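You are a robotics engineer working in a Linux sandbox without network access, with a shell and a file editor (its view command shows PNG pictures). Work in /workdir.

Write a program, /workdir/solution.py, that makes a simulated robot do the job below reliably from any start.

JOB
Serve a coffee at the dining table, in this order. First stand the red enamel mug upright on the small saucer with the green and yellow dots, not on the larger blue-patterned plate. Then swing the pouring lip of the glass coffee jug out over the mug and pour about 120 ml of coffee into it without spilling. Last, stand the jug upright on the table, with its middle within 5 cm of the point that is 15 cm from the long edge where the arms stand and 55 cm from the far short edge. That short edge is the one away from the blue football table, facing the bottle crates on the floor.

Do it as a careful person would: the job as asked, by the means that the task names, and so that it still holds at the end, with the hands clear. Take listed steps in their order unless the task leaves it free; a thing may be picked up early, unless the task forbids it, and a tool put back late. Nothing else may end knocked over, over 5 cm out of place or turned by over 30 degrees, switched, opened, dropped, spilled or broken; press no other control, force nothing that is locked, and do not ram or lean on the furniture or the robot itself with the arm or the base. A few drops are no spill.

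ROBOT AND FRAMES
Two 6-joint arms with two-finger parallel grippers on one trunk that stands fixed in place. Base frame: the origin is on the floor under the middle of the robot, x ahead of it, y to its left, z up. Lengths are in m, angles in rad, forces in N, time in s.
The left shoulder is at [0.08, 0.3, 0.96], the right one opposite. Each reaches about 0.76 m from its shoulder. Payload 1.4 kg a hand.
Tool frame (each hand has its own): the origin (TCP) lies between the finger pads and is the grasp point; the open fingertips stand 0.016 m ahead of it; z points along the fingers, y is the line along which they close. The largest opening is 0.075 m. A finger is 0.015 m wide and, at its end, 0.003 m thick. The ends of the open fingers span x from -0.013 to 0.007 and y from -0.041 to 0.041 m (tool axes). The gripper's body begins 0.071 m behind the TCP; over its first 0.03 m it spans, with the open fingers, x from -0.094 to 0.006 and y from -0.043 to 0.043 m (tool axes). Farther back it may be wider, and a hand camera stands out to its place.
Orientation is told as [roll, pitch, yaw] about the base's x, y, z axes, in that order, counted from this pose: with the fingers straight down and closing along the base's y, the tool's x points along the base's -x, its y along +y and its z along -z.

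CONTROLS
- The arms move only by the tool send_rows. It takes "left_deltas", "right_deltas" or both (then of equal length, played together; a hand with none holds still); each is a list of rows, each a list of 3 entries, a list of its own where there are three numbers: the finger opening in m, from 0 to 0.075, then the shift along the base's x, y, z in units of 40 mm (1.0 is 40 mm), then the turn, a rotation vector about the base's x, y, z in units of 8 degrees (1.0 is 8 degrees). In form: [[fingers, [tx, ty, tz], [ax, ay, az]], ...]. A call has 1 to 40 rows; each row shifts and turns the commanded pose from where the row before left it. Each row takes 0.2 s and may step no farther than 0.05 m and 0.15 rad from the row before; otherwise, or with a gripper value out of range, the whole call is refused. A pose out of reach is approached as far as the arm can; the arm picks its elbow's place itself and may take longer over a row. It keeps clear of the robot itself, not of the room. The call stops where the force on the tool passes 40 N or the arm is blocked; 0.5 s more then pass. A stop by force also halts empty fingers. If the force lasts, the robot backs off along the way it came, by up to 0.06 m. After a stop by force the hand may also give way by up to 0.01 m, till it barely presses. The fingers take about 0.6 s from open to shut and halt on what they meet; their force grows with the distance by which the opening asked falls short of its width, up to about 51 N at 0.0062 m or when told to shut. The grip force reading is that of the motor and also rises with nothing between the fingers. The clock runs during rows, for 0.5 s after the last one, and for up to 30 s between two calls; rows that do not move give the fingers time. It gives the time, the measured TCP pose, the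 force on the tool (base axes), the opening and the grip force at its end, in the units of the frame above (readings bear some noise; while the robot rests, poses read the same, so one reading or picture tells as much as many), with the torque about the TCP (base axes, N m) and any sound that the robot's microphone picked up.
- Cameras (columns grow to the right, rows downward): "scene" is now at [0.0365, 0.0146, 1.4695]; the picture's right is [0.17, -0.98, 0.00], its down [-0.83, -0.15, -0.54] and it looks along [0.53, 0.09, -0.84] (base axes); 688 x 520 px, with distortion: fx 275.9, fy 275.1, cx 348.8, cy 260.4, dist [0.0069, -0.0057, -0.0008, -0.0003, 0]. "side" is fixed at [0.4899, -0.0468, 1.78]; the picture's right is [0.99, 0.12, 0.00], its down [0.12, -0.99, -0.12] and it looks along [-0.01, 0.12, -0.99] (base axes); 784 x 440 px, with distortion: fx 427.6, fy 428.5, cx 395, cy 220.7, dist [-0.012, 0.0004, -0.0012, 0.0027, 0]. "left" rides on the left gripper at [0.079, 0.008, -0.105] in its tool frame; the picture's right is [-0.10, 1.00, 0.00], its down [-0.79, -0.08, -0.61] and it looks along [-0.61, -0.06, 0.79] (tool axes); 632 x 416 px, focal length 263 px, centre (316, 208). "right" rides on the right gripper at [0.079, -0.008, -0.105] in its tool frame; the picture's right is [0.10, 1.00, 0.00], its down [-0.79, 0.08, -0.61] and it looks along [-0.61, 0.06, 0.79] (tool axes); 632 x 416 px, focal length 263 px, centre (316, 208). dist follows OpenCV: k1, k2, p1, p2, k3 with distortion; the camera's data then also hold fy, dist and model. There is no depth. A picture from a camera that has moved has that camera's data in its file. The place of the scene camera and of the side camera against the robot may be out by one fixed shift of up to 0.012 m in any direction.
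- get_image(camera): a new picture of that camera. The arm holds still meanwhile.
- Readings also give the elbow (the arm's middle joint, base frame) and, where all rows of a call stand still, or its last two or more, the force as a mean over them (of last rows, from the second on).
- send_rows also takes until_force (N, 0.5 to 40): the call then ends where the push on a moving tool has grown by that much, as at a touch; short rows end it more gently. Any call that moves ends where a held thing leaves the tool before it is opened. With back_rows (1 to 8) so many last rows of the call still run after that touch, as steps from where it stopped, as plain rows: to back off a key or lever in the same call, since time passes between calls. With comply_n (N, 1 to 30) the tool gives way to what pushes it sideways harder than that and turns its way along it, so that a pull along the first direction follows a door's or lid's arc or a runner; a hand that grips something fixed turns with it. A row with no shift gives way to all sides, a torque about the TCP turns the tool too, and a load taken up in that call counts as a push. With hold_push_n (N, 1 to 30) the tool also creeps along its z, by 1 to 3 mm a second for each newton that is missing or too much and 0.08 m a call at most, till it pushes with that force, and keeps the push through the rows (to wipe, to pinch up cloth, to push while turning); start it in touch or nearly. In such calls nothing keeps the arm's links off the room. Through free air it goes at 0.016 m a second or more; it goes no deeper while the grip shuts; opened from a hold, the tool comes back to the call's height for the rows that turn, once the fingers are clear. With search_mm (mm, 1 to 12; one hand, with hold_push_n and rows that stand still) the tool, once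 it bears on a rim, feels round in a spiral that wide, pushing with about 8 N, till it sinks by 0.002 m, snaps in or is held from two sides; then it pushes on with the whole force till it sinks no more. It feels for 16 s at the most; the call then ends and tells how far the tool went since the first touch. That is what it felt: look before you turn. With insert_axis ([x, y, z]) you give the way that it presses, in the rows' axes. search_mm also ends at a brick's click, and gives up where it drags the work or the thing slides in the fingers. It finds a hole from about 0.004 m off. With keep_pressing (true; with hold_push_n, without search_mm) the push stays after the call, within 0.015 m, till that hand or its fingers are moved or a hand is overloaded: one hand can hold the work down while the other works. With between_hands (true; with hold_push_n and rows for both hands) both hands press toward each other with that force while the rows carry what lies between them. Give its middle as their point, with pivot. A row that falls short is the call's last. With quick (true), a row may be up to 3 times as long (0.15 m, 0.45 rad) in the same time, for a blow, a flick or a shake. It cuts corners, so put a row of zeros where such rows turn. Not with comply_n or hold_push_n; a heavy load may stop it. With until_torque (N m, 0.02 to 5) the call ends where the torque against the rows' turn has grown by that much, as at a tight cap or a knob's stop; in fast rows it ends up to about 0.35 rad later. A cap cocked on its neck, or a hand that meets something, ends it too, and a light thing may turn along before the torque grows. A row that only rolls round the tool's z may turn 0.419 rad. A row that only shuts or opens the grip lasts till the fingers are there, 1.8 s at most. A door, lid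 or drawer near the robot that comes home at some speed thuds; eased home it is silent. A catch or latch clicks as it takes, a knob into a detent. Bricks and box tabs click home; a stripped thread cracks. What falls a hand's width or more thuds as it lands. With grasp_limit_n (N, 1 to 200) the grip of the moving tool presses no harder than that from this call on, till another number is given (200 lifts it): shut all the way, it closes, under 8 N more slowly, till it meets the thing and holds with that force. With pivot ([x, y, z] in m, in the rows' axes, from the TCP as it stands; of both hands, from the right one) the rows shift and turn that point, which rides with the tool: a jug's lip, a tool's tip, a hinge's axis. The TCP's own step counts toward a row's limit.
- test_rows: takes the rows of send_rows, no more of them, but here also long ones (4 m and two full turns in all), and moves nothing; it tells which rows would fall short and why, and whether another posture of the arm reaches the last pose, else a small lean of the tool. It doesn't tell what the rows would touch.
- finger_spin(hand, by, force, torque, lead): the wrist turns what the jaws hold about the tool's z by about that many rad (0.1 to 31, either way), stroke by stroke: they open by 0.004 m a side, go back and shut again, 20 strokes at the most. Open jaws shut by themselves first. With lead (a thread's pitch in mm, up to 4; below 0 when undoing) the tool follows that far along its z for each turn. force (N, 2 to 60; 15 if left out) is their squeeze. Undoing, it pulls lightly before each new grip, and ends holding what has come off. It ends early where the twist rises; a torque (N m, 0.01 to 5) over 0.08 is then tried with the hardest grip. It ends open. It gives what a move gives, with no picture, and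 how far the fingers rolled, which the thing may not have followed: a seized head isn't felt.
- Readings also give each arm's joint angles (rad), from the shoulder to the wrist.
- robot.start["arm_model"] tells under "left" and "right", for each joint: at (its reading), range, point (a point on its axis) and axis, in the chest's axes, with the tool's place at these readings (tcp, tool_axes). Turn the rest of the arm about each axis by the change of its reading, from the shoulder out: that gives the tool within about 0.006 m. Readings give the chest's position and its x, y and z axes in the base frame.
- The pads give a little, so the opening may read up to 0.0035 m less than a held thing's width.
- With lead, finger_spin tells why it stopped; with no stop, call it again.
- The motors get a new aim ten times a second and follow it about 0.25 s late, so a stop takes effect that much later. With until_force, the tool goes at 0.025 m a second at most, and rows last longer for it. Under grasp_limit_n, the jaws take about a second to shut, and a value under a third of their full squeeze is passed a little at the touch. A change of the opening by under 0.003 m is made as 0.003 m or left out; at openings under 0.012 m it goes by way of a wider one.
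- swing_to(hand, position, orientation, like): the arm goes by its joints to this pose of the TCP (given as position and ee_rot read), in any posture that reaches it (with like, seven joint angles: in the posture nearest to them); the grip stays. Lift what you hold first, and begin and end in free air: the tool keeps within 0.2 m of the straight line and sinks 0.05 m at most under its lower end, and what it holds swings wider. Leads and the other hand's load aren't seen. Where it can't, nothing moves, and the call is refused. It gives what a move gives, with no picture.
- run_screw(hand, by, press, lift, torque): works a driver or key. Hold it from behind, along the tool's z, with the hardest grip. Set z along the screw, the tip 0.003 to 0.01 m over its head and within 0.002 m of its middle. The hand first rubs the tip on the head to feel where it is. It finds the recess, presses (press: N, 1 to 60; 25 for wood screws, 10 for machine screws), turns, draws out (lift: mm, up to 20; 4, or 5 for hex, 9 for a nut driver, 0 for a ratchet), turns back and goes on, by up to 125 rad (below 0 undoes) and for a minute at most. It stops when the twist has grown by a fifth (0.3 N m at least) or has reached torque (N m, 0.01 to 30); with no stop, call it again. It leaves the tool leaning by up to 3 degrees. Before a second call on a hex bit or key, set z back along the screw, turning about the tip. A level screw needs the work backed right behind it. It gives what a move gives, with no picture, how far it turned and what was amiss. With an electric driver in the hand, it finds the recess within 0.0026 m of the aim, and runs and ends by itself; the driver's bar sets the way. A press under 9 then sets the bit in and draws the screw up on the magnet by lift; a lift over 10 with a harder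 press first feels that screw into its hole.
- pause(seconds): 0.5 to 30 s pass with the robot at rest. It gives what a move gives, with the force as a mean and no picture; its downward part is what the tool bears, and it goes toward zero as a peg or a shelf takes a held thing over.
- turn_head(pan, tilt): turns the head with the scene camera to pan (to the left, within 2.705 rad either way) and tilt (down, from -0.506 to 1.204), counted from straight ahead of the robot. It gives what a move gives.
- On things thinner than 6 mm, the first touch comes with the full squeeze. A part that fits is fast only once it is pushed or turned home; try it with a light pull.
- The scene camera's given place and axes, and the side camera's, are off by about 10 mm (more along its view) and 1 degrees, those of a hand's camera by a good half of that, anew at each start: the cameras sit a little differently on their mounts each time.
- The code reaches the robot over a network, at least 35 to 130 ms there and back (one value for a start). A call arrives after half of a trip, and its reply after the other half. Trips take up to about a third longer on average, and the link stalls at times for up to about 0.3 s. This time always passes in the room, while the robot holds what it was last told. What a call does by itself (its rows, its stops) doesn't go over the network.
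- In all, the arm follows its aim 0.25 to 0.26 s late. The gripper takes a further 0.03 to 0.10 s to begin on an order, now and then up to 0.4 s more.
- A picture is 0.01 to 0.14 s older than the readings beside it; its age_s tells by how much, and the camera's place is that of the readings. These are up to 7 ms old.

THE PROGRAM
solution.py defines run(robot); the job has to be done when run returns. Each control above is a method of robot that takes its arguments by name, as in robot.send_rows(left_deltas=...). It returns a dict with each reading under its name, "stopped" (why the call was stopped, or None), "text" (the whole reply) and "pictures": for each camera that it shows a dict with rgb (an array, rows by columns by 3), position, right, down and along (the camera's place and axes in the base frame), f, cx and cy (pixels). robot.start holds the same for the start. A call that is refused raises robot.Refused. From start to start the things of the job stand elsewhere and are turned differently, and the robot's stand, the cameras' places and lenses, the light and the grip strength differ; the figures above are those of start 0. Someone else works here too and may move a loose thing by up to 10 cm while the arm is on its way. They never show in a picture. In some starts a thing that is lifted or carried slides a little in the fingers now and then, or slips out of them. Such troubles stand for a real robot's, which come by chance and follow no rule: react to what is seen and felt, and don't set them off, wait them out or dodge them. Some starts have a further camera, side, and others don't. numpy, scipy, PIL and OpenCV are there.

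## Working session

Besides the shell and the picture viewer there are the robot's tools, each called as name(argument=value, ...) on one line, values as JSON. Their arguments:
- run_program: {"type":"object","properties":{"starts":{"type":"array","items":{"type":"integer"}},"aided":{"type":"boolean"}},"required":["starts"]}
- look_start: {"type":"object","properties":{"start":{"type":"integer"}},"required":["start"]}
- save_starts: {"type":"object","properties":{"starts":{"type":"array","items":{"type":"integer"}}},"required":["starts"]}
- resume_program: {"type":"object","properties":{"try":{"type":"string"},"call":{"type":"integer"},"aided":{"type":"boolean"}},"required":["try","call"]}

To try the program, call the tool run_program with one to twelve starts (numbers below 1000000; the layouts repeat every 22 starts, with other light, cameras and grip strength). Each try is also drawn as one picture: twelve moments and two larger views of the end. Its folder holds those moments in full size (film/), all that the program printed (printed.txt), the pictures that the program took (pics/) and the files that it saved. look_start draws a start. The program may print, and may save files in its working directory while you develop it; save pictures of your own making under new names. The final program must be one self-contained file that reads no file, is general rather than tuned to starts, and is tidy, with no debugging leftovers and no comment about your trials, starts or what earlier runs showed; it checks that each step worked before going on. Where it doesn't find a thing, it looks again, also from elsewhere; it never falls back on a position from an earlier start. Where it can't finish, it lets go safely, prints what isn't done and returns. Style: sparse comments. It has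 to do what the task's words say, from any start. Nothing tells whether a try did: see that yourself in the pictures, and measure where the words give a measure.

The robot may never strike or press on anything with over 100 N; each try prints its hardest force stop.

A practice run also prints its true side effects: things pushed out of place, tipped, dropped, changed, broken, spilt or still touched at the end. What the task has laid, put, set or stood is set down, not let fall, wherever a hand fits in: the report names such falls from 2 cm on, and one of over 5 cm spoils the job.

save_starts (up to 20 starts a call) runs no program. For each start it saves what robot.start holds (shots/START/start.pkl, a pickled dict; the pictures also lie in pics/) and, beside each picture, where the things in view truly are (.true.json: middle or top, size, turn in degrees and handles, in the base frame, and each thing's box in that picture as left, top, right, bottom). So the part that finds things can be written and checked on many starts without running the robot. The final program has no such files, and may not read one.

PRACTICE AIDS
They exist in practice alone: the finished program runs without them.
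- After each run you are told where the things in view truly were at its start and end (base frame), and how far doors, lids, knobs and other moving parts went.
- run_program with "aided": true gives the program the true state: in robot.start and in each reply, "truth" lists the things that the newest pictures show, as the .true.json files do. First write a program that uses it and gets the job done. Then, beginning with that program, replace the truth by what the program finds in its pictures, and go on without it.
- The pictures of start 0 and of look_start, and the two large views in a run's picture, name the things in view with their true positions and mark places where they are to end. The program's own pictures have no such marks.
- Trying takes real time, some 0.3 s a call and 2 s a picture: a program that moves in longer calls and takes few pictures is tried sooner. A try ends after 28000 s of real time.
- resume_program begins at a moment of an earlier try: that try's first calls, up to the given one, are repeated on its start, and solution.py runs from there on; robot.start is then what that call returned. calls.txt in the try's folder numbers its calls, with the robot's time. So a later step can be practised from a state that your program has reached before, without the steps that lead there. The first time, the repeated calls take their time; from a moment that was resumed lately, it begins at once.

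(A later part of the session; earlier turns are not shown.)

View /workdir/v/scene0.png

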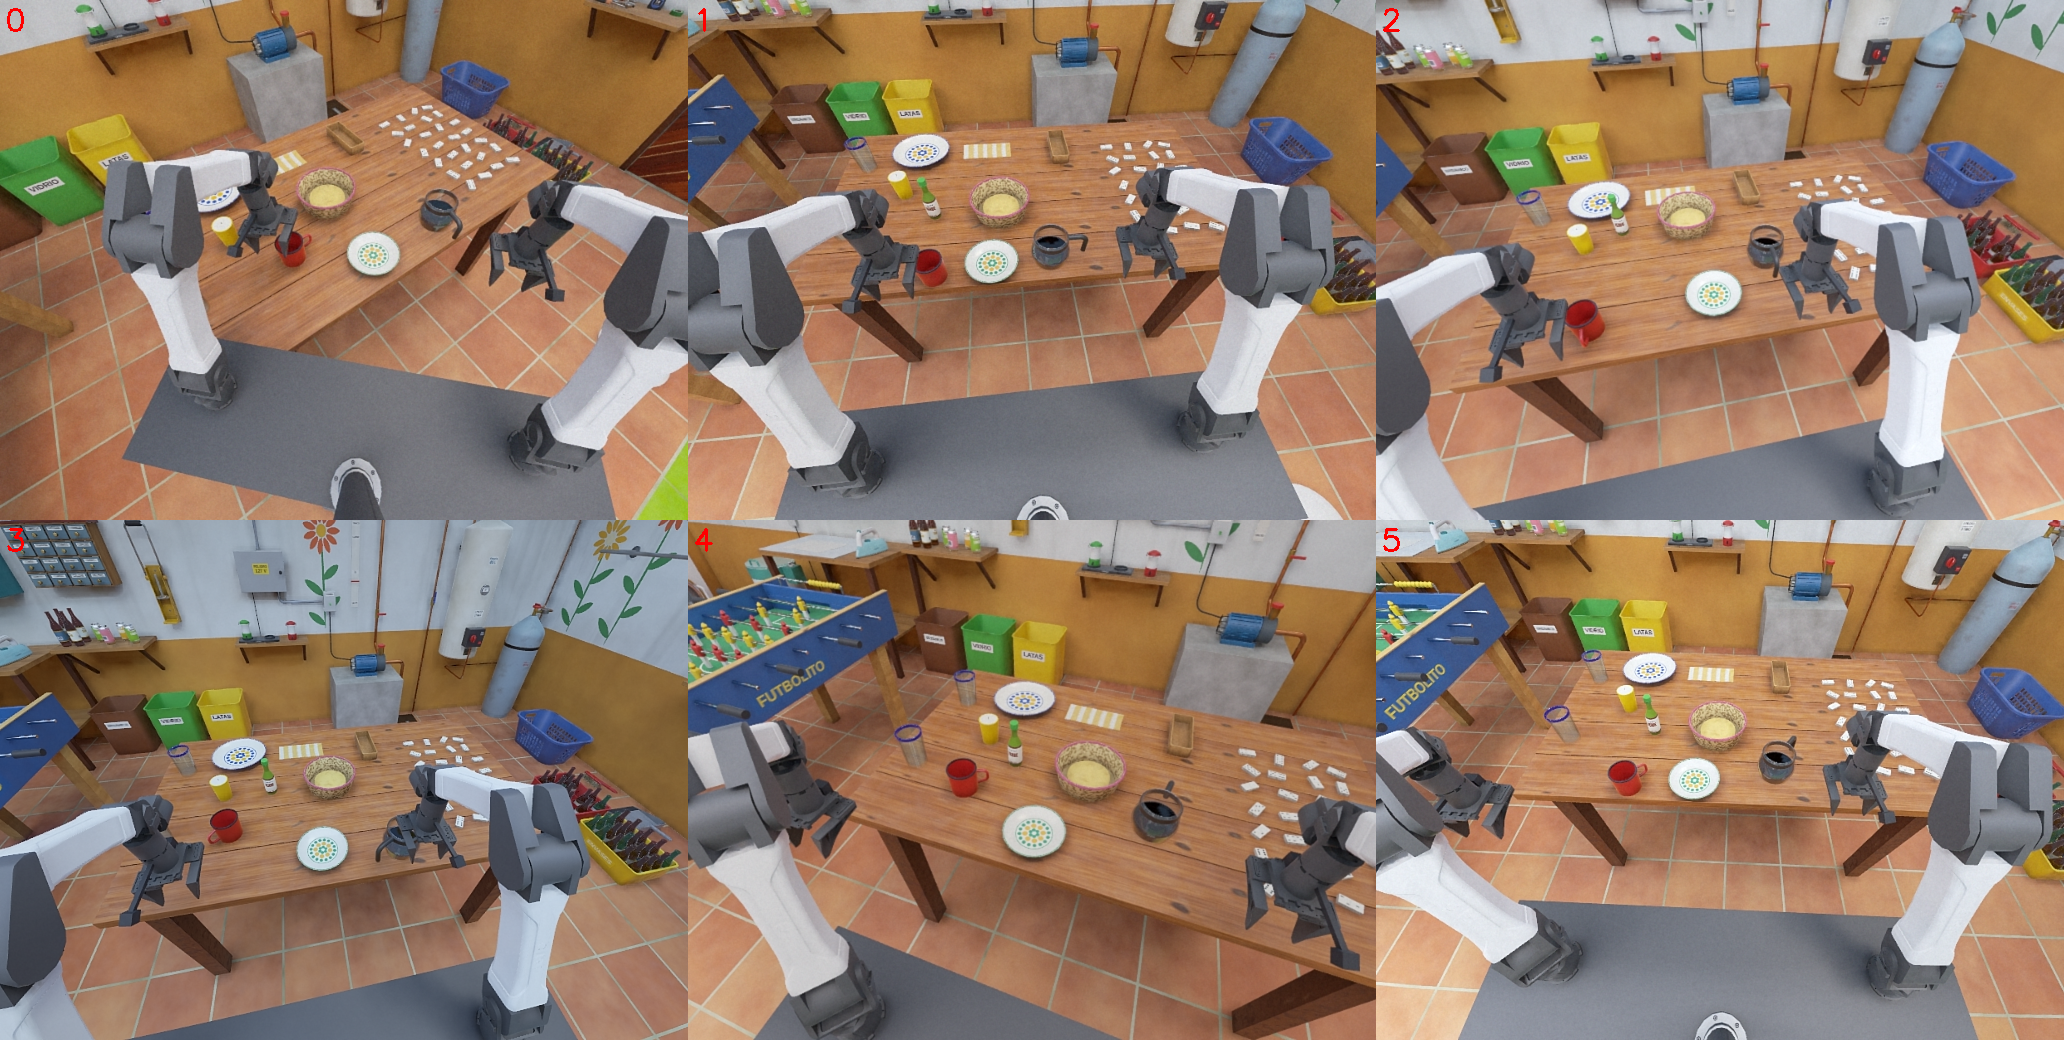

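View /workdir/v/scene6.png

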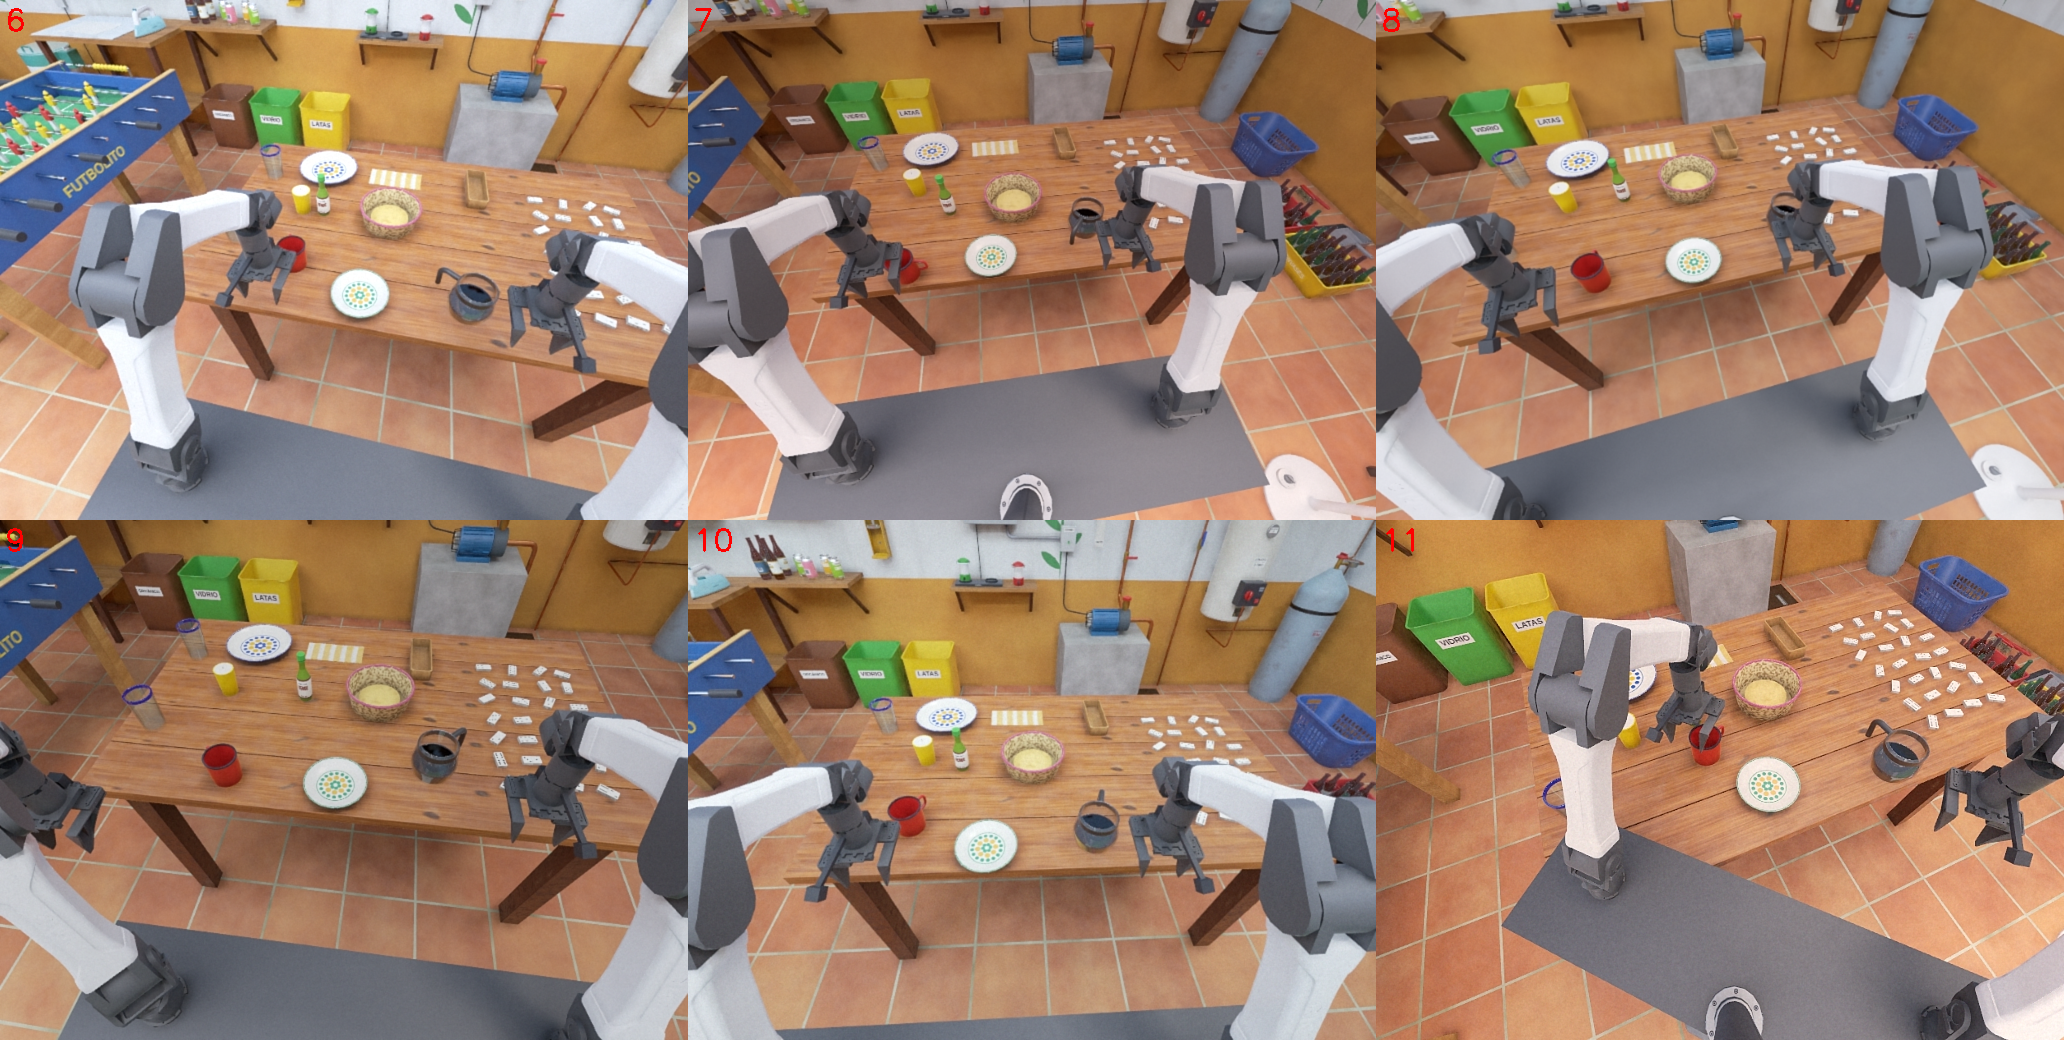

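```bash
cd /workdir; python3 - <<'E'
import cv2,numpy as np,pickle,json
ims=[]
for s in range(40):
    d=pickle.load(open(f'shots/{s}/start.pkl','rb'))
    for c in ['right','left']:
        for t in json.load(open(f'shots/{s}/pics/000_{c}.true.json'))['things']:
            if t['name']=='coffee jug' and 'box' in t:
                b=t['box']; 
                if (b[2]-b[0])*(b[3]-b[1])>14000: print(s,c,b,t['yaw'])
for s,c in [(1,'right'),(6,'right'),(13,'right'),(17,'right')]:
    d=pickle.load(open(f'shots/{s}/start.pkl','rb'))
    ims.append(cv2.resize(d['pictures'][c]['rgb'][::-1,::-1,::-1],None,fx=1.5,fy=1.5,interpolation=cv2.INTER_CUBIC))
cv2.imwrite('v/a.png',np.vstack([np.hstack(ims[:2]),np.hstack(ims[2:])]))
E
```

```text
1 right [433, 219, 589, 356] -1.0
3 right [264, 180, 460, 332] -151.0
5 right [353, 268, 487, 378] 55.0
13 right [208, 186, 355, 340] 30.0
17 right [273, 156, 398, 343] 103.0
18 right [227, 181, 343, 348] -99.0
19 right [41, 221, 236, 330] -3.0
20 right [0, 117, 193, 284] 173.0
21 right [348, 272, 491, 384] -28.0
23 right [433, 222, 575, 353] -1.0
25 right [265, 185, 450, 331] -151.0
35 right [221, 175, 367, 332] 30.0
38 right [222, 233, 358, 342] -178.0
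39 right [267, 150, 383, 329] 103.0
```

View /workdir/v/a.png

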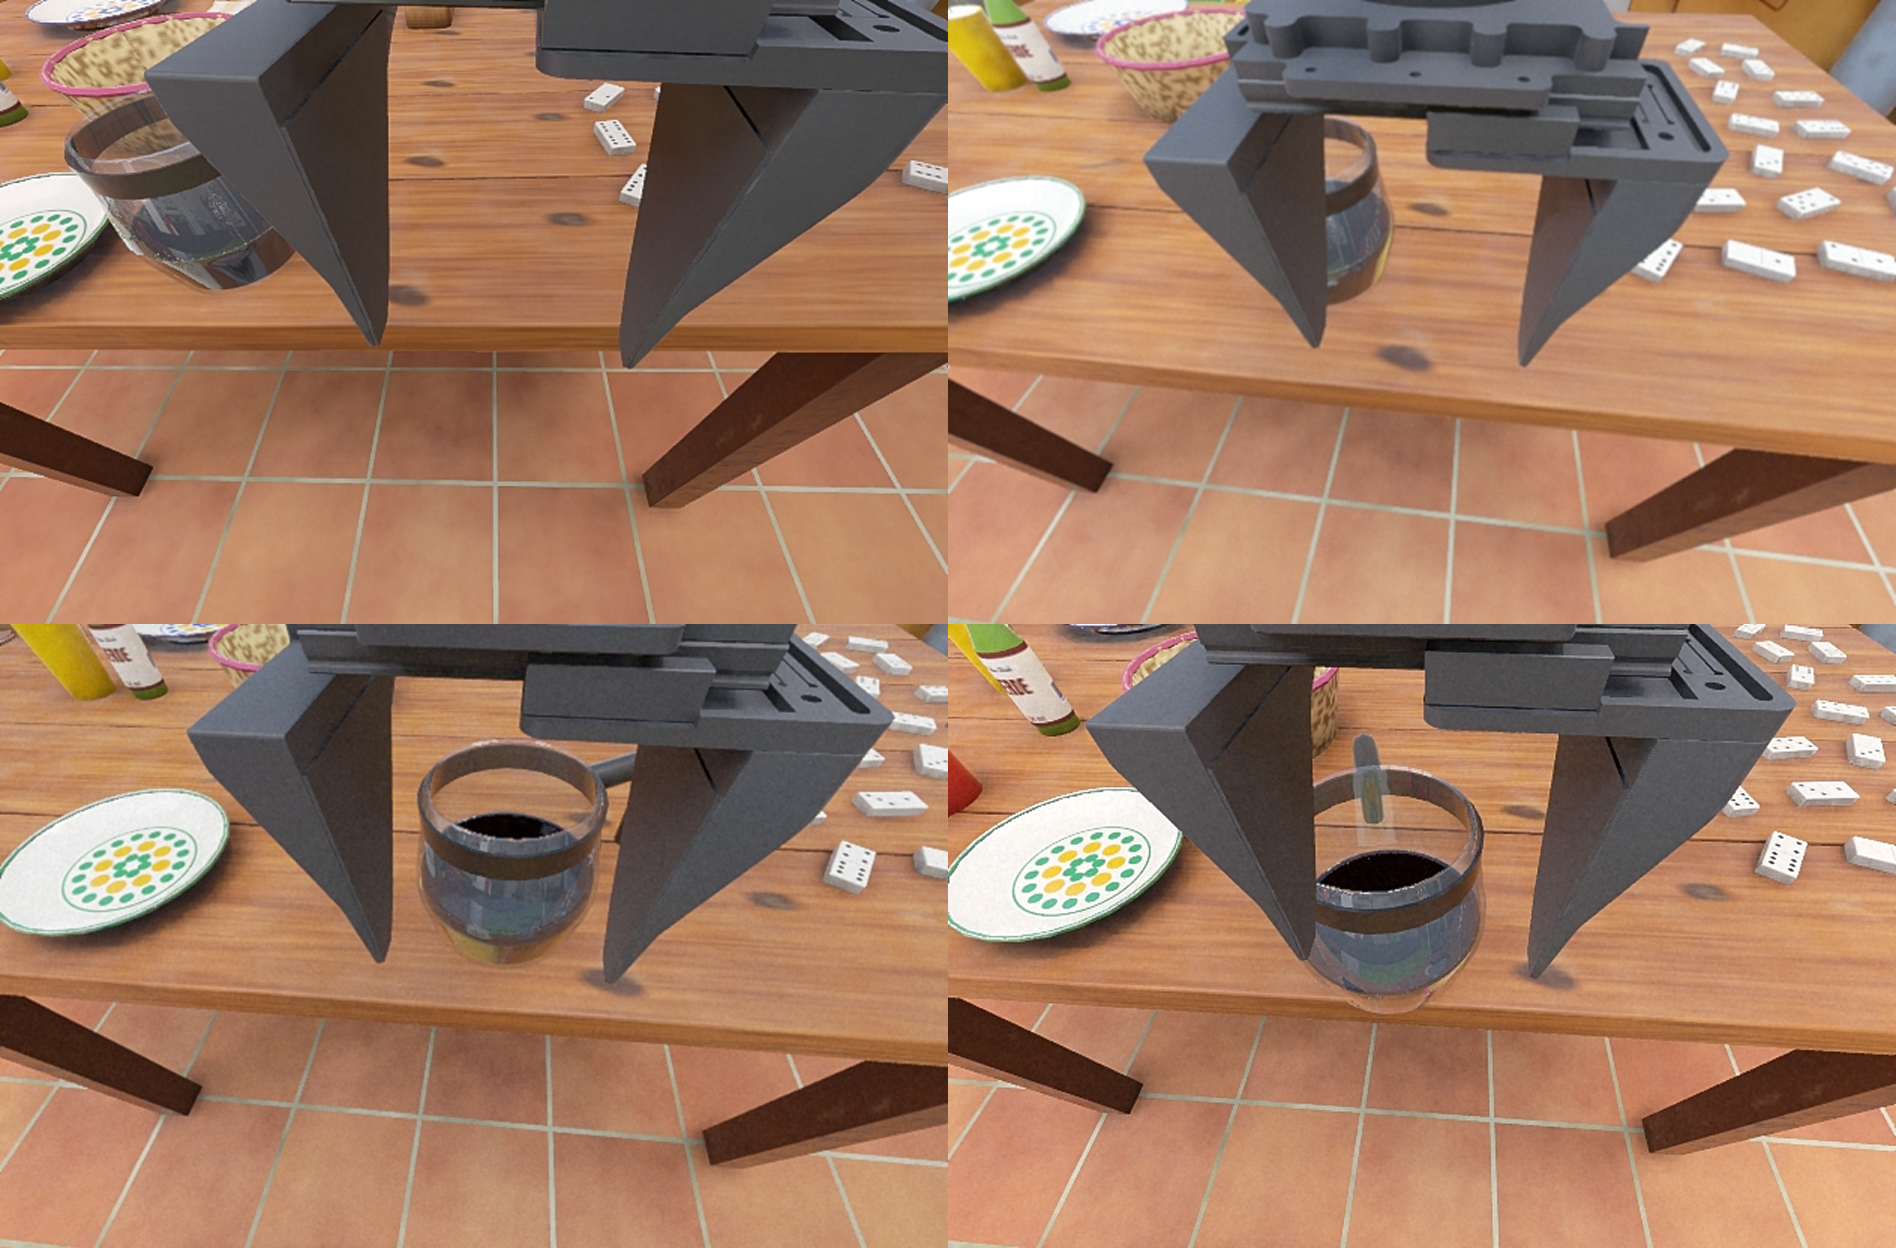

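```bash
cd /workdir; cat > kin.py <<'E'
import numpy as np
from scipy.spatial.transform import Rotation as Rot
R0=np.diag([-1.,1.,-1.])
def rpy2R(r): return Rot.from_euler('xyz',r).as_matrix()@R0
def R2rpy(R): return Rot.from_matrix(R@R0.T).as_euler('xyz')
E
python3 - <<'E'
import pickle,numpy as np
from kin import *
np.set_printoptions(precision=3,suppress=True,linewidth=200)
for s in range(24):
    d=pickle.load(open(f'shots/{s}/start.pkl','rb'))
    out=[]
    for c in ['left','right']:
        p=d['pictures'][c]; R=rpy2R(d[c+'_ee_rot']); t=np.array(d[c+'_position'])
        out+= [R.T@(p['position']-t), R.T@p['along'],R.T@p['right']]
    print(s,*out, d['left_position'],d['right_position'])
E
```

```text
0 [ 0.079  0.007 -0.104] [-0.61  -0.059  0.79 ] [-0.097  0.995 -0.   ] [ 0.079 -0.008 -0.105] [-0.61   0.061  0.79 ] [ 0.098  0.995 -0.002] [0.3975, 0.2994, 0.886] [0.3986, -0.3001, 0.8846]
1 [ 0.079  0.008 -0.104] [-0.609 -0.059  0.791] [-0.097  0.995 -0.   ] [ 0.08  -0.008 -0.104] [-0.609  0.061  0.79 ] [ 0.097  0.995 -0.001] [0.3971, 0.3007, 0.886] [0.3978, -0.2992, 0.8847]
2 [ 0.08   0.008 -0.104] [-0.61  -0.062  0.79 ] [-0.1    0.995  0.001] [ 0.08  -0.008 -0.104] [-0.609  0.057  0.791] [0.095 0.995 0.002] [0.3979, 0.3027, 0.8851] [0.3986, -0.3027, 0.8848]
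3 [ 0.08   0.007 -0.104] [-0.61  -0.057  0.791] [-0.095  0.996 -0.001] [ 0.08  -0.008 -0.105] [-0.609  0.062  0.79 ] [ 0.1    0.995 -0.001] [0.3968, 0.3025, 0.8853] [0.3968, -0.3028, 0.8844]
4 [ 0.079  0.007 -0.104] [-0.608 -0.059  0.792] [-0.098  0.995 -0.001] [ 0.079 -0.008 -0.104] [-0.608  0.059  0.792] [0.097 0.995 0.001] [0.2672, 0.5905, 0.8864] [0.398, -0.3028, 0.8848]
5 [ 0.079  0.007 -0.105] [-0.609 -0.061  0.791] [-0.098  0.995  0.001] [ 0.079 -0.008 -0.105] [-0.609  0.058  0.791] [0.097 0.995 0.002] [0.2974, 0.5632, 0.8886] [0.3976, -0.2998, 0.8841]
6 [ 0.079  0.008 -0.104] [-0.61 -0.06  0.79] [-0.098  0.995 -0.   ] [ 0.078 -0.007 -0.105] [-0.609  0.06   0.791] [0.098 0.995 0.   ] [0.3964, 0.2995, 0.886] [0.3968, -0.2994, 0.8845]
7 [ 0.08   0.008 -0.104] [-0.609 -0.059  0.791] [-0.098  0.995 -0.001] [ 0.079 -0.008 -0.105] [-0.609  0.059  0.791] [ 0.096  0.995 -0.001] [0.3976, 0.303, 0.8862] [0.397, -0.3008, 0.8846]
8 [ 0.079  0.008 -0.104] [-0.61  -0.058  0.79 ] [-0.097  0.995 -0.002] [ 0.079 -0.007 -0.104] [-0.609  0.061  0.791] [ 0.097  0.995 -0.002] [0.3975, 0.3025, 0.8853] [0.3964, -0.302, 0.8846]
9 [ 0.08   0.008 -0.104] [-0.608 -0.059  0.791] [-0.097  0.995 -0.001] [ 0.08  -0.008 -0.105] [-0.608  0.059  0.792] [0.098 0.995 0.001] [0.2741, 0.5815, 0.8878] [0.3978, -0.3023, 0.8844]
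10 [ 0.079  0.008 -0.104] [-0.609 -0.059  0.791] [-0.098  0.995 -0.002] [ 0.079 -0.008 -0.104] [-0.611  0.061  0.79 ] [ 0.097  0.995 -0.002] [0.3966, 0.3029, 0.8845] [0.3948, -0.3003, 0.8844]
11 [ 0.079  0.008 -0.104] [-0.61  -0.059  0.79 ] [-0.098  0.995 -0.001] [ 0.079 -0.007 -0.105] [-0.61   0.059  0.79 ] [0.097 0.995 0.001] [0.3975, 0.2968, 0.8849] [0.3975, -0.3, 0.8841]
12 [ 0.079  0.008 -0.104] [-0.609 -0.06   0.791] [-0.098  0.995  0.   ] [ 0.079 -0.007 -0.104] [-0.608  0.06   0.791] [0.098 0.995 0.   ] [0.314, 0.5538, 0.8861] [0.3964, -0.3031, 0.8845]
13 [ 0.08   0.009 -0.105] [-0.61 -0.06  0.79] [-0.097  0.995  0.001] [ 0.08  -0.008 -0.104] [-0.61   0.061  0.79 ] [0.099 0.995 0.   ] [0.3339, 0.5289, 0.8877] [0.3978, -0.3025, 0.8849]
14 [ 0.079  0.008 -0.104] [-0.609 -0.062  0.791] [-0.099  0.995  0.001] [ 0.079 -0.007 -0.105] [-0.61   0.058  0.79 ] [0.096 0.995 0.002] [0.3973, 0.3026, 0.886] [0.3983, -0.3005, 0.8846]
15 [ 0.079  0.008 -0.105] [-0.609 -0.059  0.791] [-0.098  0.995 -0.002] [ 0.08  -0.008 -0.104] [-0.609  0.062  0.791] [ 0.098  0.995 -0.002] [0.3993, 0.2986, 0.8857] [0.3976, -0.3027, 0.8848]
16 [ 0.079  0.009 -0.104] [-0.609 -0.059  0.791] [-0.097  0.995 -0.001] [ 0.08  -0.007 -0.104] [-0.61  0.06  0.79] [ 0.097  0.995 -0.   ] [0.3993, 0.2997, 0.8845] [0.3968, -0.303, 0.8843]
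17 [ 0.079  0.007 -0.104] [-0.608 -0.059  0.792] [-0.098  0.995 -0.001] [ 0.079 -0.008 -0.105] [-0.609  0.059  0.791] [0.097 0.995 0.   ] [0.3968, 0.2999, 0.8871] [0.3986, -0.3033, 0.8848]
18 [ 0.079  0.008 -0.104] [-0.61  -0.061  0.79 ] [-0.098  0.995  0.002] [ 0.079 -0.008 -0.105] [-0.61   0.058  0.79 ] [0.097 0.995 0.001] [0.3983, 0.3004, 0.8859] [0.3978, -0.2992, 0.8843]
19 [ 0.079  0.007 -0.104] [-0.611 -0.061  0.789] [-0.099  0.995  0.001] [ 0.079 -0.009 -0.105] [-0.611  0.06   0.789] [0.098 0.995 0.   ] [0.3953, 0.2983, 0.8879] [0.3976, -0.2993, 0.8843]
20 [ 0.079  0.008 -0.104] [-0.608 -0.06   0.791] [-0.097  0.995  0.001] [ 0.08  -0.008 -0.104] [-0.609  0.061  0.791] [ 0.099  0.995 -0.001] [0.3937, 0.299, 0.8894] [0.3966, -0.2995, 0.8843]
21 [ 0.079  0.008 -0.104] [-0.609 -0.061  0.791] [-0.099  0.995  0.001] [ 0.079 -0.007 -0.105] [-0.607  0.06   0.792] [ 0.098  0.995 -0.   ] [0.3983, 0.3013, 0.8842] [0.3992, -0.3012, 0.8841]
22 [ 0.08   0.007 -0.105] [-0.607 -0.059  0.793] [-0.098  0.995 -0.001] [ 0.08  -0.008 -0.105] [-0.607  0.06   0.792] [ 0.097  0.995 -0.002] [0.3971, 0.3001, 0.8851] [0.3983, -0.3012, 0.8844]
23 [ 0.079  0.008 -0.105] [-0.608 -0.058  0.792] [-0.097  0.995 -0.002] [ 0.079 -0.007 -0.105] [-0.608  0.061  0.791] [ 0.099  0.995 -0.001] [0.3974, 0.3005, 0.8859] [0.3977, -0.2995, 0.8846]
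```

```bash
cd /workdir; mkdir -p dev; cat > dev/base.py <<'E'
import numpy as np, cv2, pickle, json
from scipy.spatial.transform import Rotation as Rot
np.set_printoptions(precision=4,suppress=True,linewidth=200)
R0=np.diag([-1.,1.,-1.])
MIR=np.diag([1.,-1.,1.])
LO=np.array([-2.58,-1.535,0.035,-1.535,0.035,-2.059]); HI=np.array([3.01,2.059,3.054,1.535,3.106,2.059])
def rpy2R(r): return Rot.from_euler('xyz',r).as_matrix()@R0
def R2rpy(R): return Rot.from_matrix(R@R0.T).as_euler('xyz')
def rv(v): return Rot.from_rotvec(v).as_matrix()
def Rz(a): return rv([0,0,a])
def Ry(a): return rv([0,a,0])
def Rx(a): return rv([a,0,0])
def logR(R): return Rot.from_matrix(R).as_rotvec()
def unit(v): return np.asarray(v,float)/np.linalg.norm(v)
def fk(hand,q):
    A=Rz(q[0]); p=np.array([0.06,-0.3,0.96])+A@[0.02,0,0]
    A=A@Ry(q[1]); p=p+A@[0,0,0.264]
    A=A@Ry(q[2]); p=p+A@[-0.06,0,0.245]
    A=A@Ry(q[3]); p=p+A@[0,0,0.074]
    A=A@Rx(q[4]-np.pi/2)@Rz(q[5]); p=p+A@[0.044,0,0.1663]
    return (p,A) if hand=='right' else (MIR@p,MIR@A@MIR)
def ik(hand,p,R):
    if hand=='left': p,R=MIR@p,MIR@R@MIR
    w=p-R@[0.044,0,0.1663]-[0.06,-0.3,0.96]
    q1=np.arctan2(w[1],w[0]); B=Rz(-q1)@R; z=B[:,2]
    pitch=np.arctan2(z[0],z[2])%(2*np.pi); q5=-np.arcsin(np.clip(z[1],-1,1))
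    C=Rx(-q5)@Ry(-pitch)@B; q6=np.arctan2(C[1,0],C[0,0])
    r=np.hypot(w[0],w[1])-0.02-0.074*np.sin(pitch); h=w[2]-0.074*np.cos(pitch)
    a,b=0.264,np.hypot(.06,.245); d=np.hypot(r,h)
    c=(d*d-a*a-b*b)/(2*a*b)
    bend=np.arccos(np.clip(c,-1,1))
    q2=np.arctan2(r,h)-np.arctan2(b*np.sin(bend),a+b*np.cos(bend)); q3=bend+np.arctan2(.06,.245)
    return np.array([q1,q2,q3,pitch-q2-q3,q5+np.pi/2,q6]),a+b-d
def margin(hand,p,R):
    q,s=ik(hand,p,R)
    return min(np.min(q-LO),np.min(HI-q),s*10)
def toolR(yaw,pitch,roll=0.):
    return Rz(yaw)@Ry(-pitch)@R0@Rz(roll)
class Bot:
    def __init__(s,robot):
        s.r=robot; s.last=robot.start; s.log=[]
        s.cmd={h:s.pose(h) for h in ('left','right')}
        s.open={h:robot.start[h+'_width'] for h in s.cmd}
    def pose(s,h): return np.array(s.last[h+'_position']),rpy2R(s.last[h+'_ee_rot'])
    def note(s,r,tag=''):
        s.last=r; s.log.append((tag,{k:v for k,v in r.items()})); return r
    def move(s,h,p,R,v=0.03,w=0.12,grip=None,hold=0,**kw):
        p0,Ra=s.cmd[h]; d=np.array(p)-p0; a=logR(R@Ra.T)
        if grip is not None: s.open[h]=grip
        n=max(1,int(np.ceil(max(np.linalg.norm(d)/v,np.linalg.norm(a)/w))))
        rows=[[s.open[h],list(d/n/0.04),list(np.degrees(a)/n/8)]]*n+[[s.open[h],[0,0,0],[0,0,0]]]*hold
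        for i in range(0,len(rows),40):
            r=s.note(s.r.send_rows(**{h+'_deltas':rows[i:i+40]},**kw),'move')
            if r['stopped']: print('STOP',r['stopped']); s.cmd[h]=s.pose(h); return r
        s.cmd[h]=(np.array(p,float),R)
        q,Rm=s.pose(h)
        print(h,'cmd',np.array(p),'err',(q-p)*1000,np.degrees(logR(Rm@R.T)),'F',r[h+'_contact_force'],'w',r[h+'_width'],'pics',list(r.get('pictures',{})))
        return r
    def pic(s,c):
        r=s.r.get_image(camera=c); s.log.append(('pic',dict(r))); return r['pictures'][c]
    def save(s): pickle.dump(s.log,open('log.pkl','wb'))
def truth(r,n):
    for t in r.get('truth',[]):
        if t['name']==n: return t
E
cat > dev/e1.py <<'E'
def run(robot):
    b=Bot(robot)
    print(type(robot.start['truth']), str(robot.start['truth'])[:600])
    J=np.array([0.558,-0.121,0.81])
    try:
        b.move('right',[0.36,-0.3,0.95],toolR(0,0.3))
        for yaw,el,dist in [(0,60,0.22),(0,40,0.22),(0,20,0.22),(0,8,0.22),(25,8,0.22),(55,10,0.22),(80,20,0.25),(55,45,0.22),(30,75,0.2)]:
            y,e=np.radians([yaw,el])
            d=np.array([np.cos(y)*np.cos(e),np.sin(y)*np.cos(e),-np.sin(e)])
            R=toolR(y,np.pi/2-e-np.radians(18))
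            p=J-dist*d-R@[0.079,-0.008,-0.105]
            print(yaw,el,p,ik('right',p,R),margin('right',p,R))
            if margin('right',p,R)<0: continue
            r=b.move('right',p,R,hold=2)
            print(r['text'])
            b.pic('right')
    finally:
        b.save()
E
cat dev/base.py dev/e1.py > solution.py; python3 - <<'E'
import sys; sys.path.insert(0,'dev')
from base import *
for s in (0,4):
  d=pickle.load(open(f'shots/{s}/start.pkl','rb'))
  for h in ('left','right'):
    q=np.delete(d[h+'_joint angles'],2); p,R=fk(h,q)
    print(p,d[h+'_position'],R2rpy(R),d[h+'_ee_rot'],ik(h,p,R)[0]-q)
J=np.array([0.558,-0.121,0.81])
for yaw,el,dist in [(0,60,0.22),(0,40,0.22),(0,20,0.22),(0,8,0.22),(25,8,0.22),(55,10,0.22),(80,20,0.25),(55,45,0.22),(30,75,0.2)]:
            y,e=np.radians([yaw,el])
            d=np.array([np.cos(y)*np.cos(e),np.sin(y)*np.cos(e),-np.sin(e)])
            R=toolR(y,np.pi/2-e-np.radians(18))
            p=J-dist*d-R@[0.079,-0.008,-0.105]
            print(yaw,el,p,ik('right',p,R),margin('right',p,R))
E
```

```text
[0.3976 0.2997 0.8864] [0.3975, 0.2994, 0.886] [ 0.0032 -0.0036 -0.008 ] [0.004, -0.002, -0.009] [-0. -0.  0. -0.  0. -0.]
[ 0.3983 -0.3003  0.8844] [0.3986, -0.3001, 0.8846] [ 0.0048 -0.0046 -0.    ] [0.005, -0.005, 0.0] [-0. -0.  0. -0.  0. -0.]
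[0.267  0.5909 0.8865] [0.2672, 0.5905, 0.8864] [0.0133 0.0006 0.002 ] [0.012, 0.0, 0.002] [ 0.  0.  0. -0.  0.  0.]
[ 0.3982 -0.3023  0.8849] [0.398, -0.3028, 0.8848] [-0.0072 -0.0056 -0.    ] [-0.006, -0.005, 0.0] [-0. -0.  0. -0.  0. -0.]
0 60 [ 0.5471 -0.113   0.9142] (array([0.3608, 1.1893, 0.2402, 1.5158, 1.6443, 0.3536]), np.float64(-0.017352751535688382)) -0.17352751535688382
0 40 [ 0.5121 -0.113   0.9042] (array([0.4361, 0.5558, 1.46  , 0.6105, 1.7965, 0.3763]), np.float64(0.09302253525756116)) 0.9245095487016968
0 20 [ 0.4826 -0.113   0.8829] (array([ 0.5306,  0.328 ,  2.0729, -0.0941,  1.981 ,  0.3467]), np.float64(0.20186208324113608)) 0.981098580447608
0 8 [ 0.4691 -0.113   0.8656] (array([ 0.5905,  0.3457,  2.3357, -0.5797,  2.0949,  0.2858]), np.float64(0.2581690744853688)) 0.7183145312339279
25 8 [ 0.4741 -0.1513  0.8656] (array([ 0.3064,  0.2843,  2.46  , -0.7164,  1.4541, -0.0572]), np.float64(0.286407471972011)) 0.59399751582276
55 10 [ 0.5016 -0.1876  0.8687] (array([ 0.0246,  0.4103,  2.1248, -0.2339,  0.7804, -0.5669]), np.float64(0.2125946391674539)) 0.7454427060496172
80 20 [ 0.5321 -0.2216  0.8931] (array([-0.0527,  0.7333,  1.2887,  0.9652,  0.6727, -1.3745]), np.float64(0.0692991052799003)) 0.5697508664156576
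55 45 [ 0.5299 -0.1471  0.9079] (array([ 0.2676,  0.6858,  1.2022,  0.8798,  1.2768, -0.6363]), np.float64(0.058550910278318935)) 0.5855091027831894
30 75 [ 0.5727 -0.1033  0.8942] (array([ 0.3801,  1.2851,  0.2402,  1.6682,  1.5783, -0.1433]), np.float64(-0.09354983631722524)) -0.9354983631722524
```

```bash
cd /workdir; sed -i 's/for yaw,el,dist in .*/for yaw,el,dist in [(0,55,0.27),(0,40,0.27),(0,20,0.27),(0,8,0.27),(25,8,0.28),(55,12,0.30),(80,22,0.32),(55,45,0.27)]:/' dev/e1.py; cat dev/base.py dev/e1.py > solution.py
```

```text
(no output)
```

run_program(starts=[1], aided=true)

```text
start 1: the program ran to its end; ended at 17 s after 17 calls; force stops 0; side effects: none; picture: runs/003_start1/film.png
truly, at the start (base frame, m): enamel mug middle [0.534, 0.272, 0.799], turned 64.0 degrees; painted saucer middle [0.551, 0.085, 0.772], turned -96.0 degrees; coffee jug middle [0.558, -0.121, 0.812], turned -1.0 degrees; dining table top [0.9, -0.05, 0.76], turned 0.0 degrees; four-six domino middle [0.623, -0.425, 0.765], turned 146.0 degrees; blank-one domino middle [0.628, -0.506, 0.765], turned -111.0 degrees; six-six domino middle [0.702, -0.414, 0.765], turned -169.0 degrees; one-three domino middle [0.71, -0.498, 0.765], turned 95.0 degrees; green chilli sauce bottle middle [0.781, 0.28, 0.837], turned -90.0 degrees; one-two domino middle [0.636, -0.586, 0.765], turned 72.0 degrees; blank-two domino middle [0.785, -0.418, 0.765], turned 143.0 degrees; blue-rimmed glass middle [0.725, 0.57, 0.818], turned 10.0 degrees; two-five domino middle [0.713, -0.583, 0.765], turned 116.0 degrees
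truly, at the end (base frame, m): enamel mug middle [0.534, 0.272, 0.799], turned 64.0 degrees; painted saucer middle [0.551, 0.085, 0.772], turned -96.0 degrees; coffee jug middle [0.558, -0.121, 0.812], turned -1.0 degrees; dining table top [0.9, -0.05, 0.76], turned 0.0 degrees; four-six domino middle [0.623, -0.425, 0.765], turned 146.0 degrees; six-six domino middle [0.702, -0.414, 0.765], turned -169.0 degrees; blank-one domino middle [0.628, -0.506, 0.765], turned -111.0 degrees; green chilli sauce bottle middle [0.781, 0.28, 0.837], turned -90.0 degrees; palm basket middle [0.781, 0.05, 0.796], turned 0.0 degrees; tostada middle [0.781, 0.05, 0.783], turned 180.0 degrees; tostada middle [0.781, 0.05, 0.779], turned 0.0 degrees; tostada middle [0.781, 0.05, 0.775], turned 36.0 degrees; tostada middle [0.781, 0.05, 0.771], turned -144.0 degrees; tostada middle [0.781, 0.05, 0.767], turned 144.0 degrees; blank-two domino middle [0.785, -0.418, 0.765], turned 143.0 degrees; one-three domino middle [0.71, -0.498, 0.765], turned 95.0 degrees
ut the tool's z of: [2.967, -1.222]
chest position: [-0.0001, -0.0001, 0.96]
chest axes: [[1.0, 0.0, 0.0], [0.0, 1.0, 0.0], [0.0, 0.0, 1.0]]
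head pan, tilt: [-0.096, 0.965]
80 22 [ 0.5214 -0.2826  0.9229] (array([-0.1786,  0.75  ,  1.123 ,  1.2734,  0.6981, -1.5771]), np.float64(0.04946056035254487)) 0.26164364110845484
right cmd [ 0.5214 -0.2826  0.9229] err [1.0144 2.4807 4.6011] [ 0.4837 -0.3432  0.1921] F [-7.1, 2.9, -1.5] w 0.075 pics []
time: 14.6
left_position: [0.3972, 0.3007, 0.886]
left_ee_rot: [-0.009, -0.002, 0.002]
left_contact_force: [0.4, 0.6, 0.4]
left_mean force: [0.02, -0.05, -0.13]
left_ft_torque: [-0.01, -0.02, 0.01]
left_width: 0.075
left_gripper_force: 0.0
left_joint angles: [-0.005, 0.464, 0.0, 1.625, 1.049, 1.562, -0.005]
left_elbow: [0.198, 0.301, 1.1961]
right_position: [0.5224, -0.2801, 0.9275]
right_ee_rot: [-0.007, -0.882, 1.405]
right_contact_force: [-7.1, 2.9, -1.5]
right_mean force: [-6.76, 2.84, -0.64]
right_ft_torque: [0.08, -0.01, 0.01]
right_width: 0.075
right_gripper_force: 0.0
right_joint angles: [-0.175, 0.749, 0.0, 1.11, 1.283, 0.689, -1.576]
right_elbow: [0.2571, -0.3349, 1.153]
right joints allow a turn about the tool's z of: [3.665, -0.349]
chest position: [-0.0001, -0.0001, 0.96]
chest axes: [[1.0, 0.0, 0.0], [0.0, 1.0, 0.0], [0.0, 0.0, 1.0]]
head pan, tilt: [-0.096, 0.965]
55 45 [ 0.5097 -0.1761  0.9432] (array([ 0.2162,  0.5628,  1.2586,  0.9615,  1.2584, -0.6867]), np.float64(0.06546024948278995)) 0.5735128235843374
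right cmd [ 0.5097 -0.1761  0.9432] err [ 0.5442 -2.3049  4.9716] [ 0.5023 -0.6588  0.2732] F [-4.9, -0.6, -0.4] w 0.075 pics []
time: 16.7
left_position: [0.3971, 0.3008, 0.886]
left_ee_rot: [-0.009, -0.002, 0.002]
left_contact_force: [0.7, -1.1, 0.3]
left_mean force: [0.1, 0.16, 0.0]
left_ft_torque: [0.0, 0.03, 0.03]
left_width: 0.075
left_gripper_force: 0.0
left_joint angles: [-0.005, 0.464, 0.0, 1.625, 1.049, 1.562, -0.005]
left_elbow: [0.198, 0.301, 1.1961]
right_position: [0.5102, -0.1784, 0.9482]
right_ee_rot: [-0.005, -0.485, 0.967]
right_contact_force: [-4.9, -0.6, -0.4]
right_mean force: [-6.3, -0.98, -0.85]
right_ft_torque: [0.02, -0.03, 0.04]
right_width: 0.075
right_gripper_force: 0.1
right_joint angles: [0.208, 0.55, 0.0, 1.262, 0.96, 1.248, -0.698]
right_elbow: [0.215, -0.267, 1.1851]
right joints allow a turn about the tool's z of: [2.793, -1.396]
chest position: [-0.0001, -0.0001, 0.96]
chest axes: [[1.0, 0.0, 0.0], [0.0, 1.0, 0.0], [0.0, 0.0, 1.0]]
head pan, tilt: [-0.096, 0.965]
```

```bash
cd /workdir; ls runs/003_start1 runs/003_start1/pics; grep -E "cmd|STOP" runs/003_start1/printed.txt; head -c 900 runs/003_start1/printed.txt; python3 - <<'E'
import cv2,glob,numpy as np
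f=sorted(glob.glob('runs/003_start1/pics/*right.png'))[-8:]
ims=[cv2.imread(x)[::-1,::-1] for x in f]+[np.zeros((416,632,3),np.uint8)]
cv2.imwrite('v/a.png',np.vstack([np.hstack(ims[i:i+3]) for i in (0,3,6)]))
E
```

```text
runs/003_start1:
calls.txt
film
film.png
log.pkl
pics
printed.txt
solution.py

runs/003_start1/pics:
000_left.json
000_left.png
000_right.json
000_right.png
000_scene.json
000_scene.png
000_side.json
000_side.png
003_right.json
003_right.png
006_right.json
006_right.png
008_right.json
008_right.png
010_right.json
010_right.png
013_right.json
013_right.png
015_right.json
015_right.png
017_right.json
017_right.png
020_right.json
020_right.png
right cmd [ 0.36 -0.3   0.95] err [ 0.5 -0.3  0.5] [-0.1654  0.4007  0.2363] F [4.4, 0.7, 2.7] w 0.075 pics []
right cmd [ 0.5094 -0.113   0.9539] err [-0.8815 -0.9     4.9436] [ 0.6012 -0.5904  0.0728] F [-7.1, -4.3, -3.1] w 0.075 pics []
right cmd [ 0.4738 -0.113   0.9364] err [ 0.5947 -0.6    -4.5712] [-0.2457  0.7159  0.1362] F [4.4, 2.6, 0.4] w 0.075 pics []
right cmd [ 0.4357 -0.113   0.9   ] err [ 1.3386  0.6    -1.5538] [ 0.0726  0.7201 -0.1393] F [3.2, 3.4, -1.1] w 0.075 pics []
right cmd [ 0.4196 -0.113   0.8726] err [2.8677 2.8    5.0475] [ 0.7471 -0.239  -0.0578] F [0.7, 0.7, 1.9] w 0.075 pics []
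right cmd [ 0.4202 -0.1764  0.8739] err [ 1.0595  0.8113 -0.2442] [-0.1425  0.1872 -0.2938] F [1.7, 1.4, -2.4] w 0.075 pics []
right cmd [ 0.4579 -0.2499  0.8883] err [-1.1472  0.6427  0.7105] [-0.1245 -0.1577 -0.458 ] F [-2.7, 2.1, 0.9] w 0.075 pics []
right cmd [ 0.5214 -0.2826  0.9229] err [1.0144 2.4807 4.6011] [ 0.4837 -0.3432  0.1921] F [-7.1, 2.9, -1.5] w 0.075 pics []
right cmd [ 0.5097 -0.1761  0.9432] err [ 0.5442 -2.3049  4.9716] [ 0.5023 -0.6588  0.2732] F [-4.9, -0.6, -0.4] w 0.075 pics []
<class 'list'> [{'name': 'enamel mug', 'centre': [0.534, 0.272, 0.799], 'size': [0.115, 0.078, 0.078], 'yaw': 64.0, 'tilt': 0, 'foot_top_z': [0.76, 0.838]}, {'name': 'painted saucer', 'centre': [0.551, 0.085, 0.772], 'size': [0.16, 0.152, 0.024], 'yaw': -96.0, 'tilt': 0, 'foot_top_z': [0.76, 0.784]}, {'name': 'coffee jug', 'centre': [0.558, -0.121, 0.812], 'size': [0.118, 0.173, 0.105], 'yaw': -1.0, 'tilt': 0, 'foot_top_z': [0.76, 0.865]}, {'name': 'dining table', 'top': [0.9, -0.05, 0.76], 'size': [0.76, 1.36], 'yaw': 0.0}, {'name': 'four-six domino', 'centre': [0.623, -0.425, 0.765], 'size': [0.048, 0.024,
right cmd [ 0.36 -0.3   0.95] err [ 0.5 -0.3  0.5] [-0.1654  0.4007  0.2363] F [4.4, 0.7, 2.7] w 0.075 pics []
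0 55 [ 0.5094 -0.113   0.9539] (array([0.3996, 0.8341, 0.7382, 1.2947, 1.6848, 0.3838]), np.float64(0.01591542548116409)) 0.15915425481164092
right cmd [ 0.5094 -0.113   0.9
```

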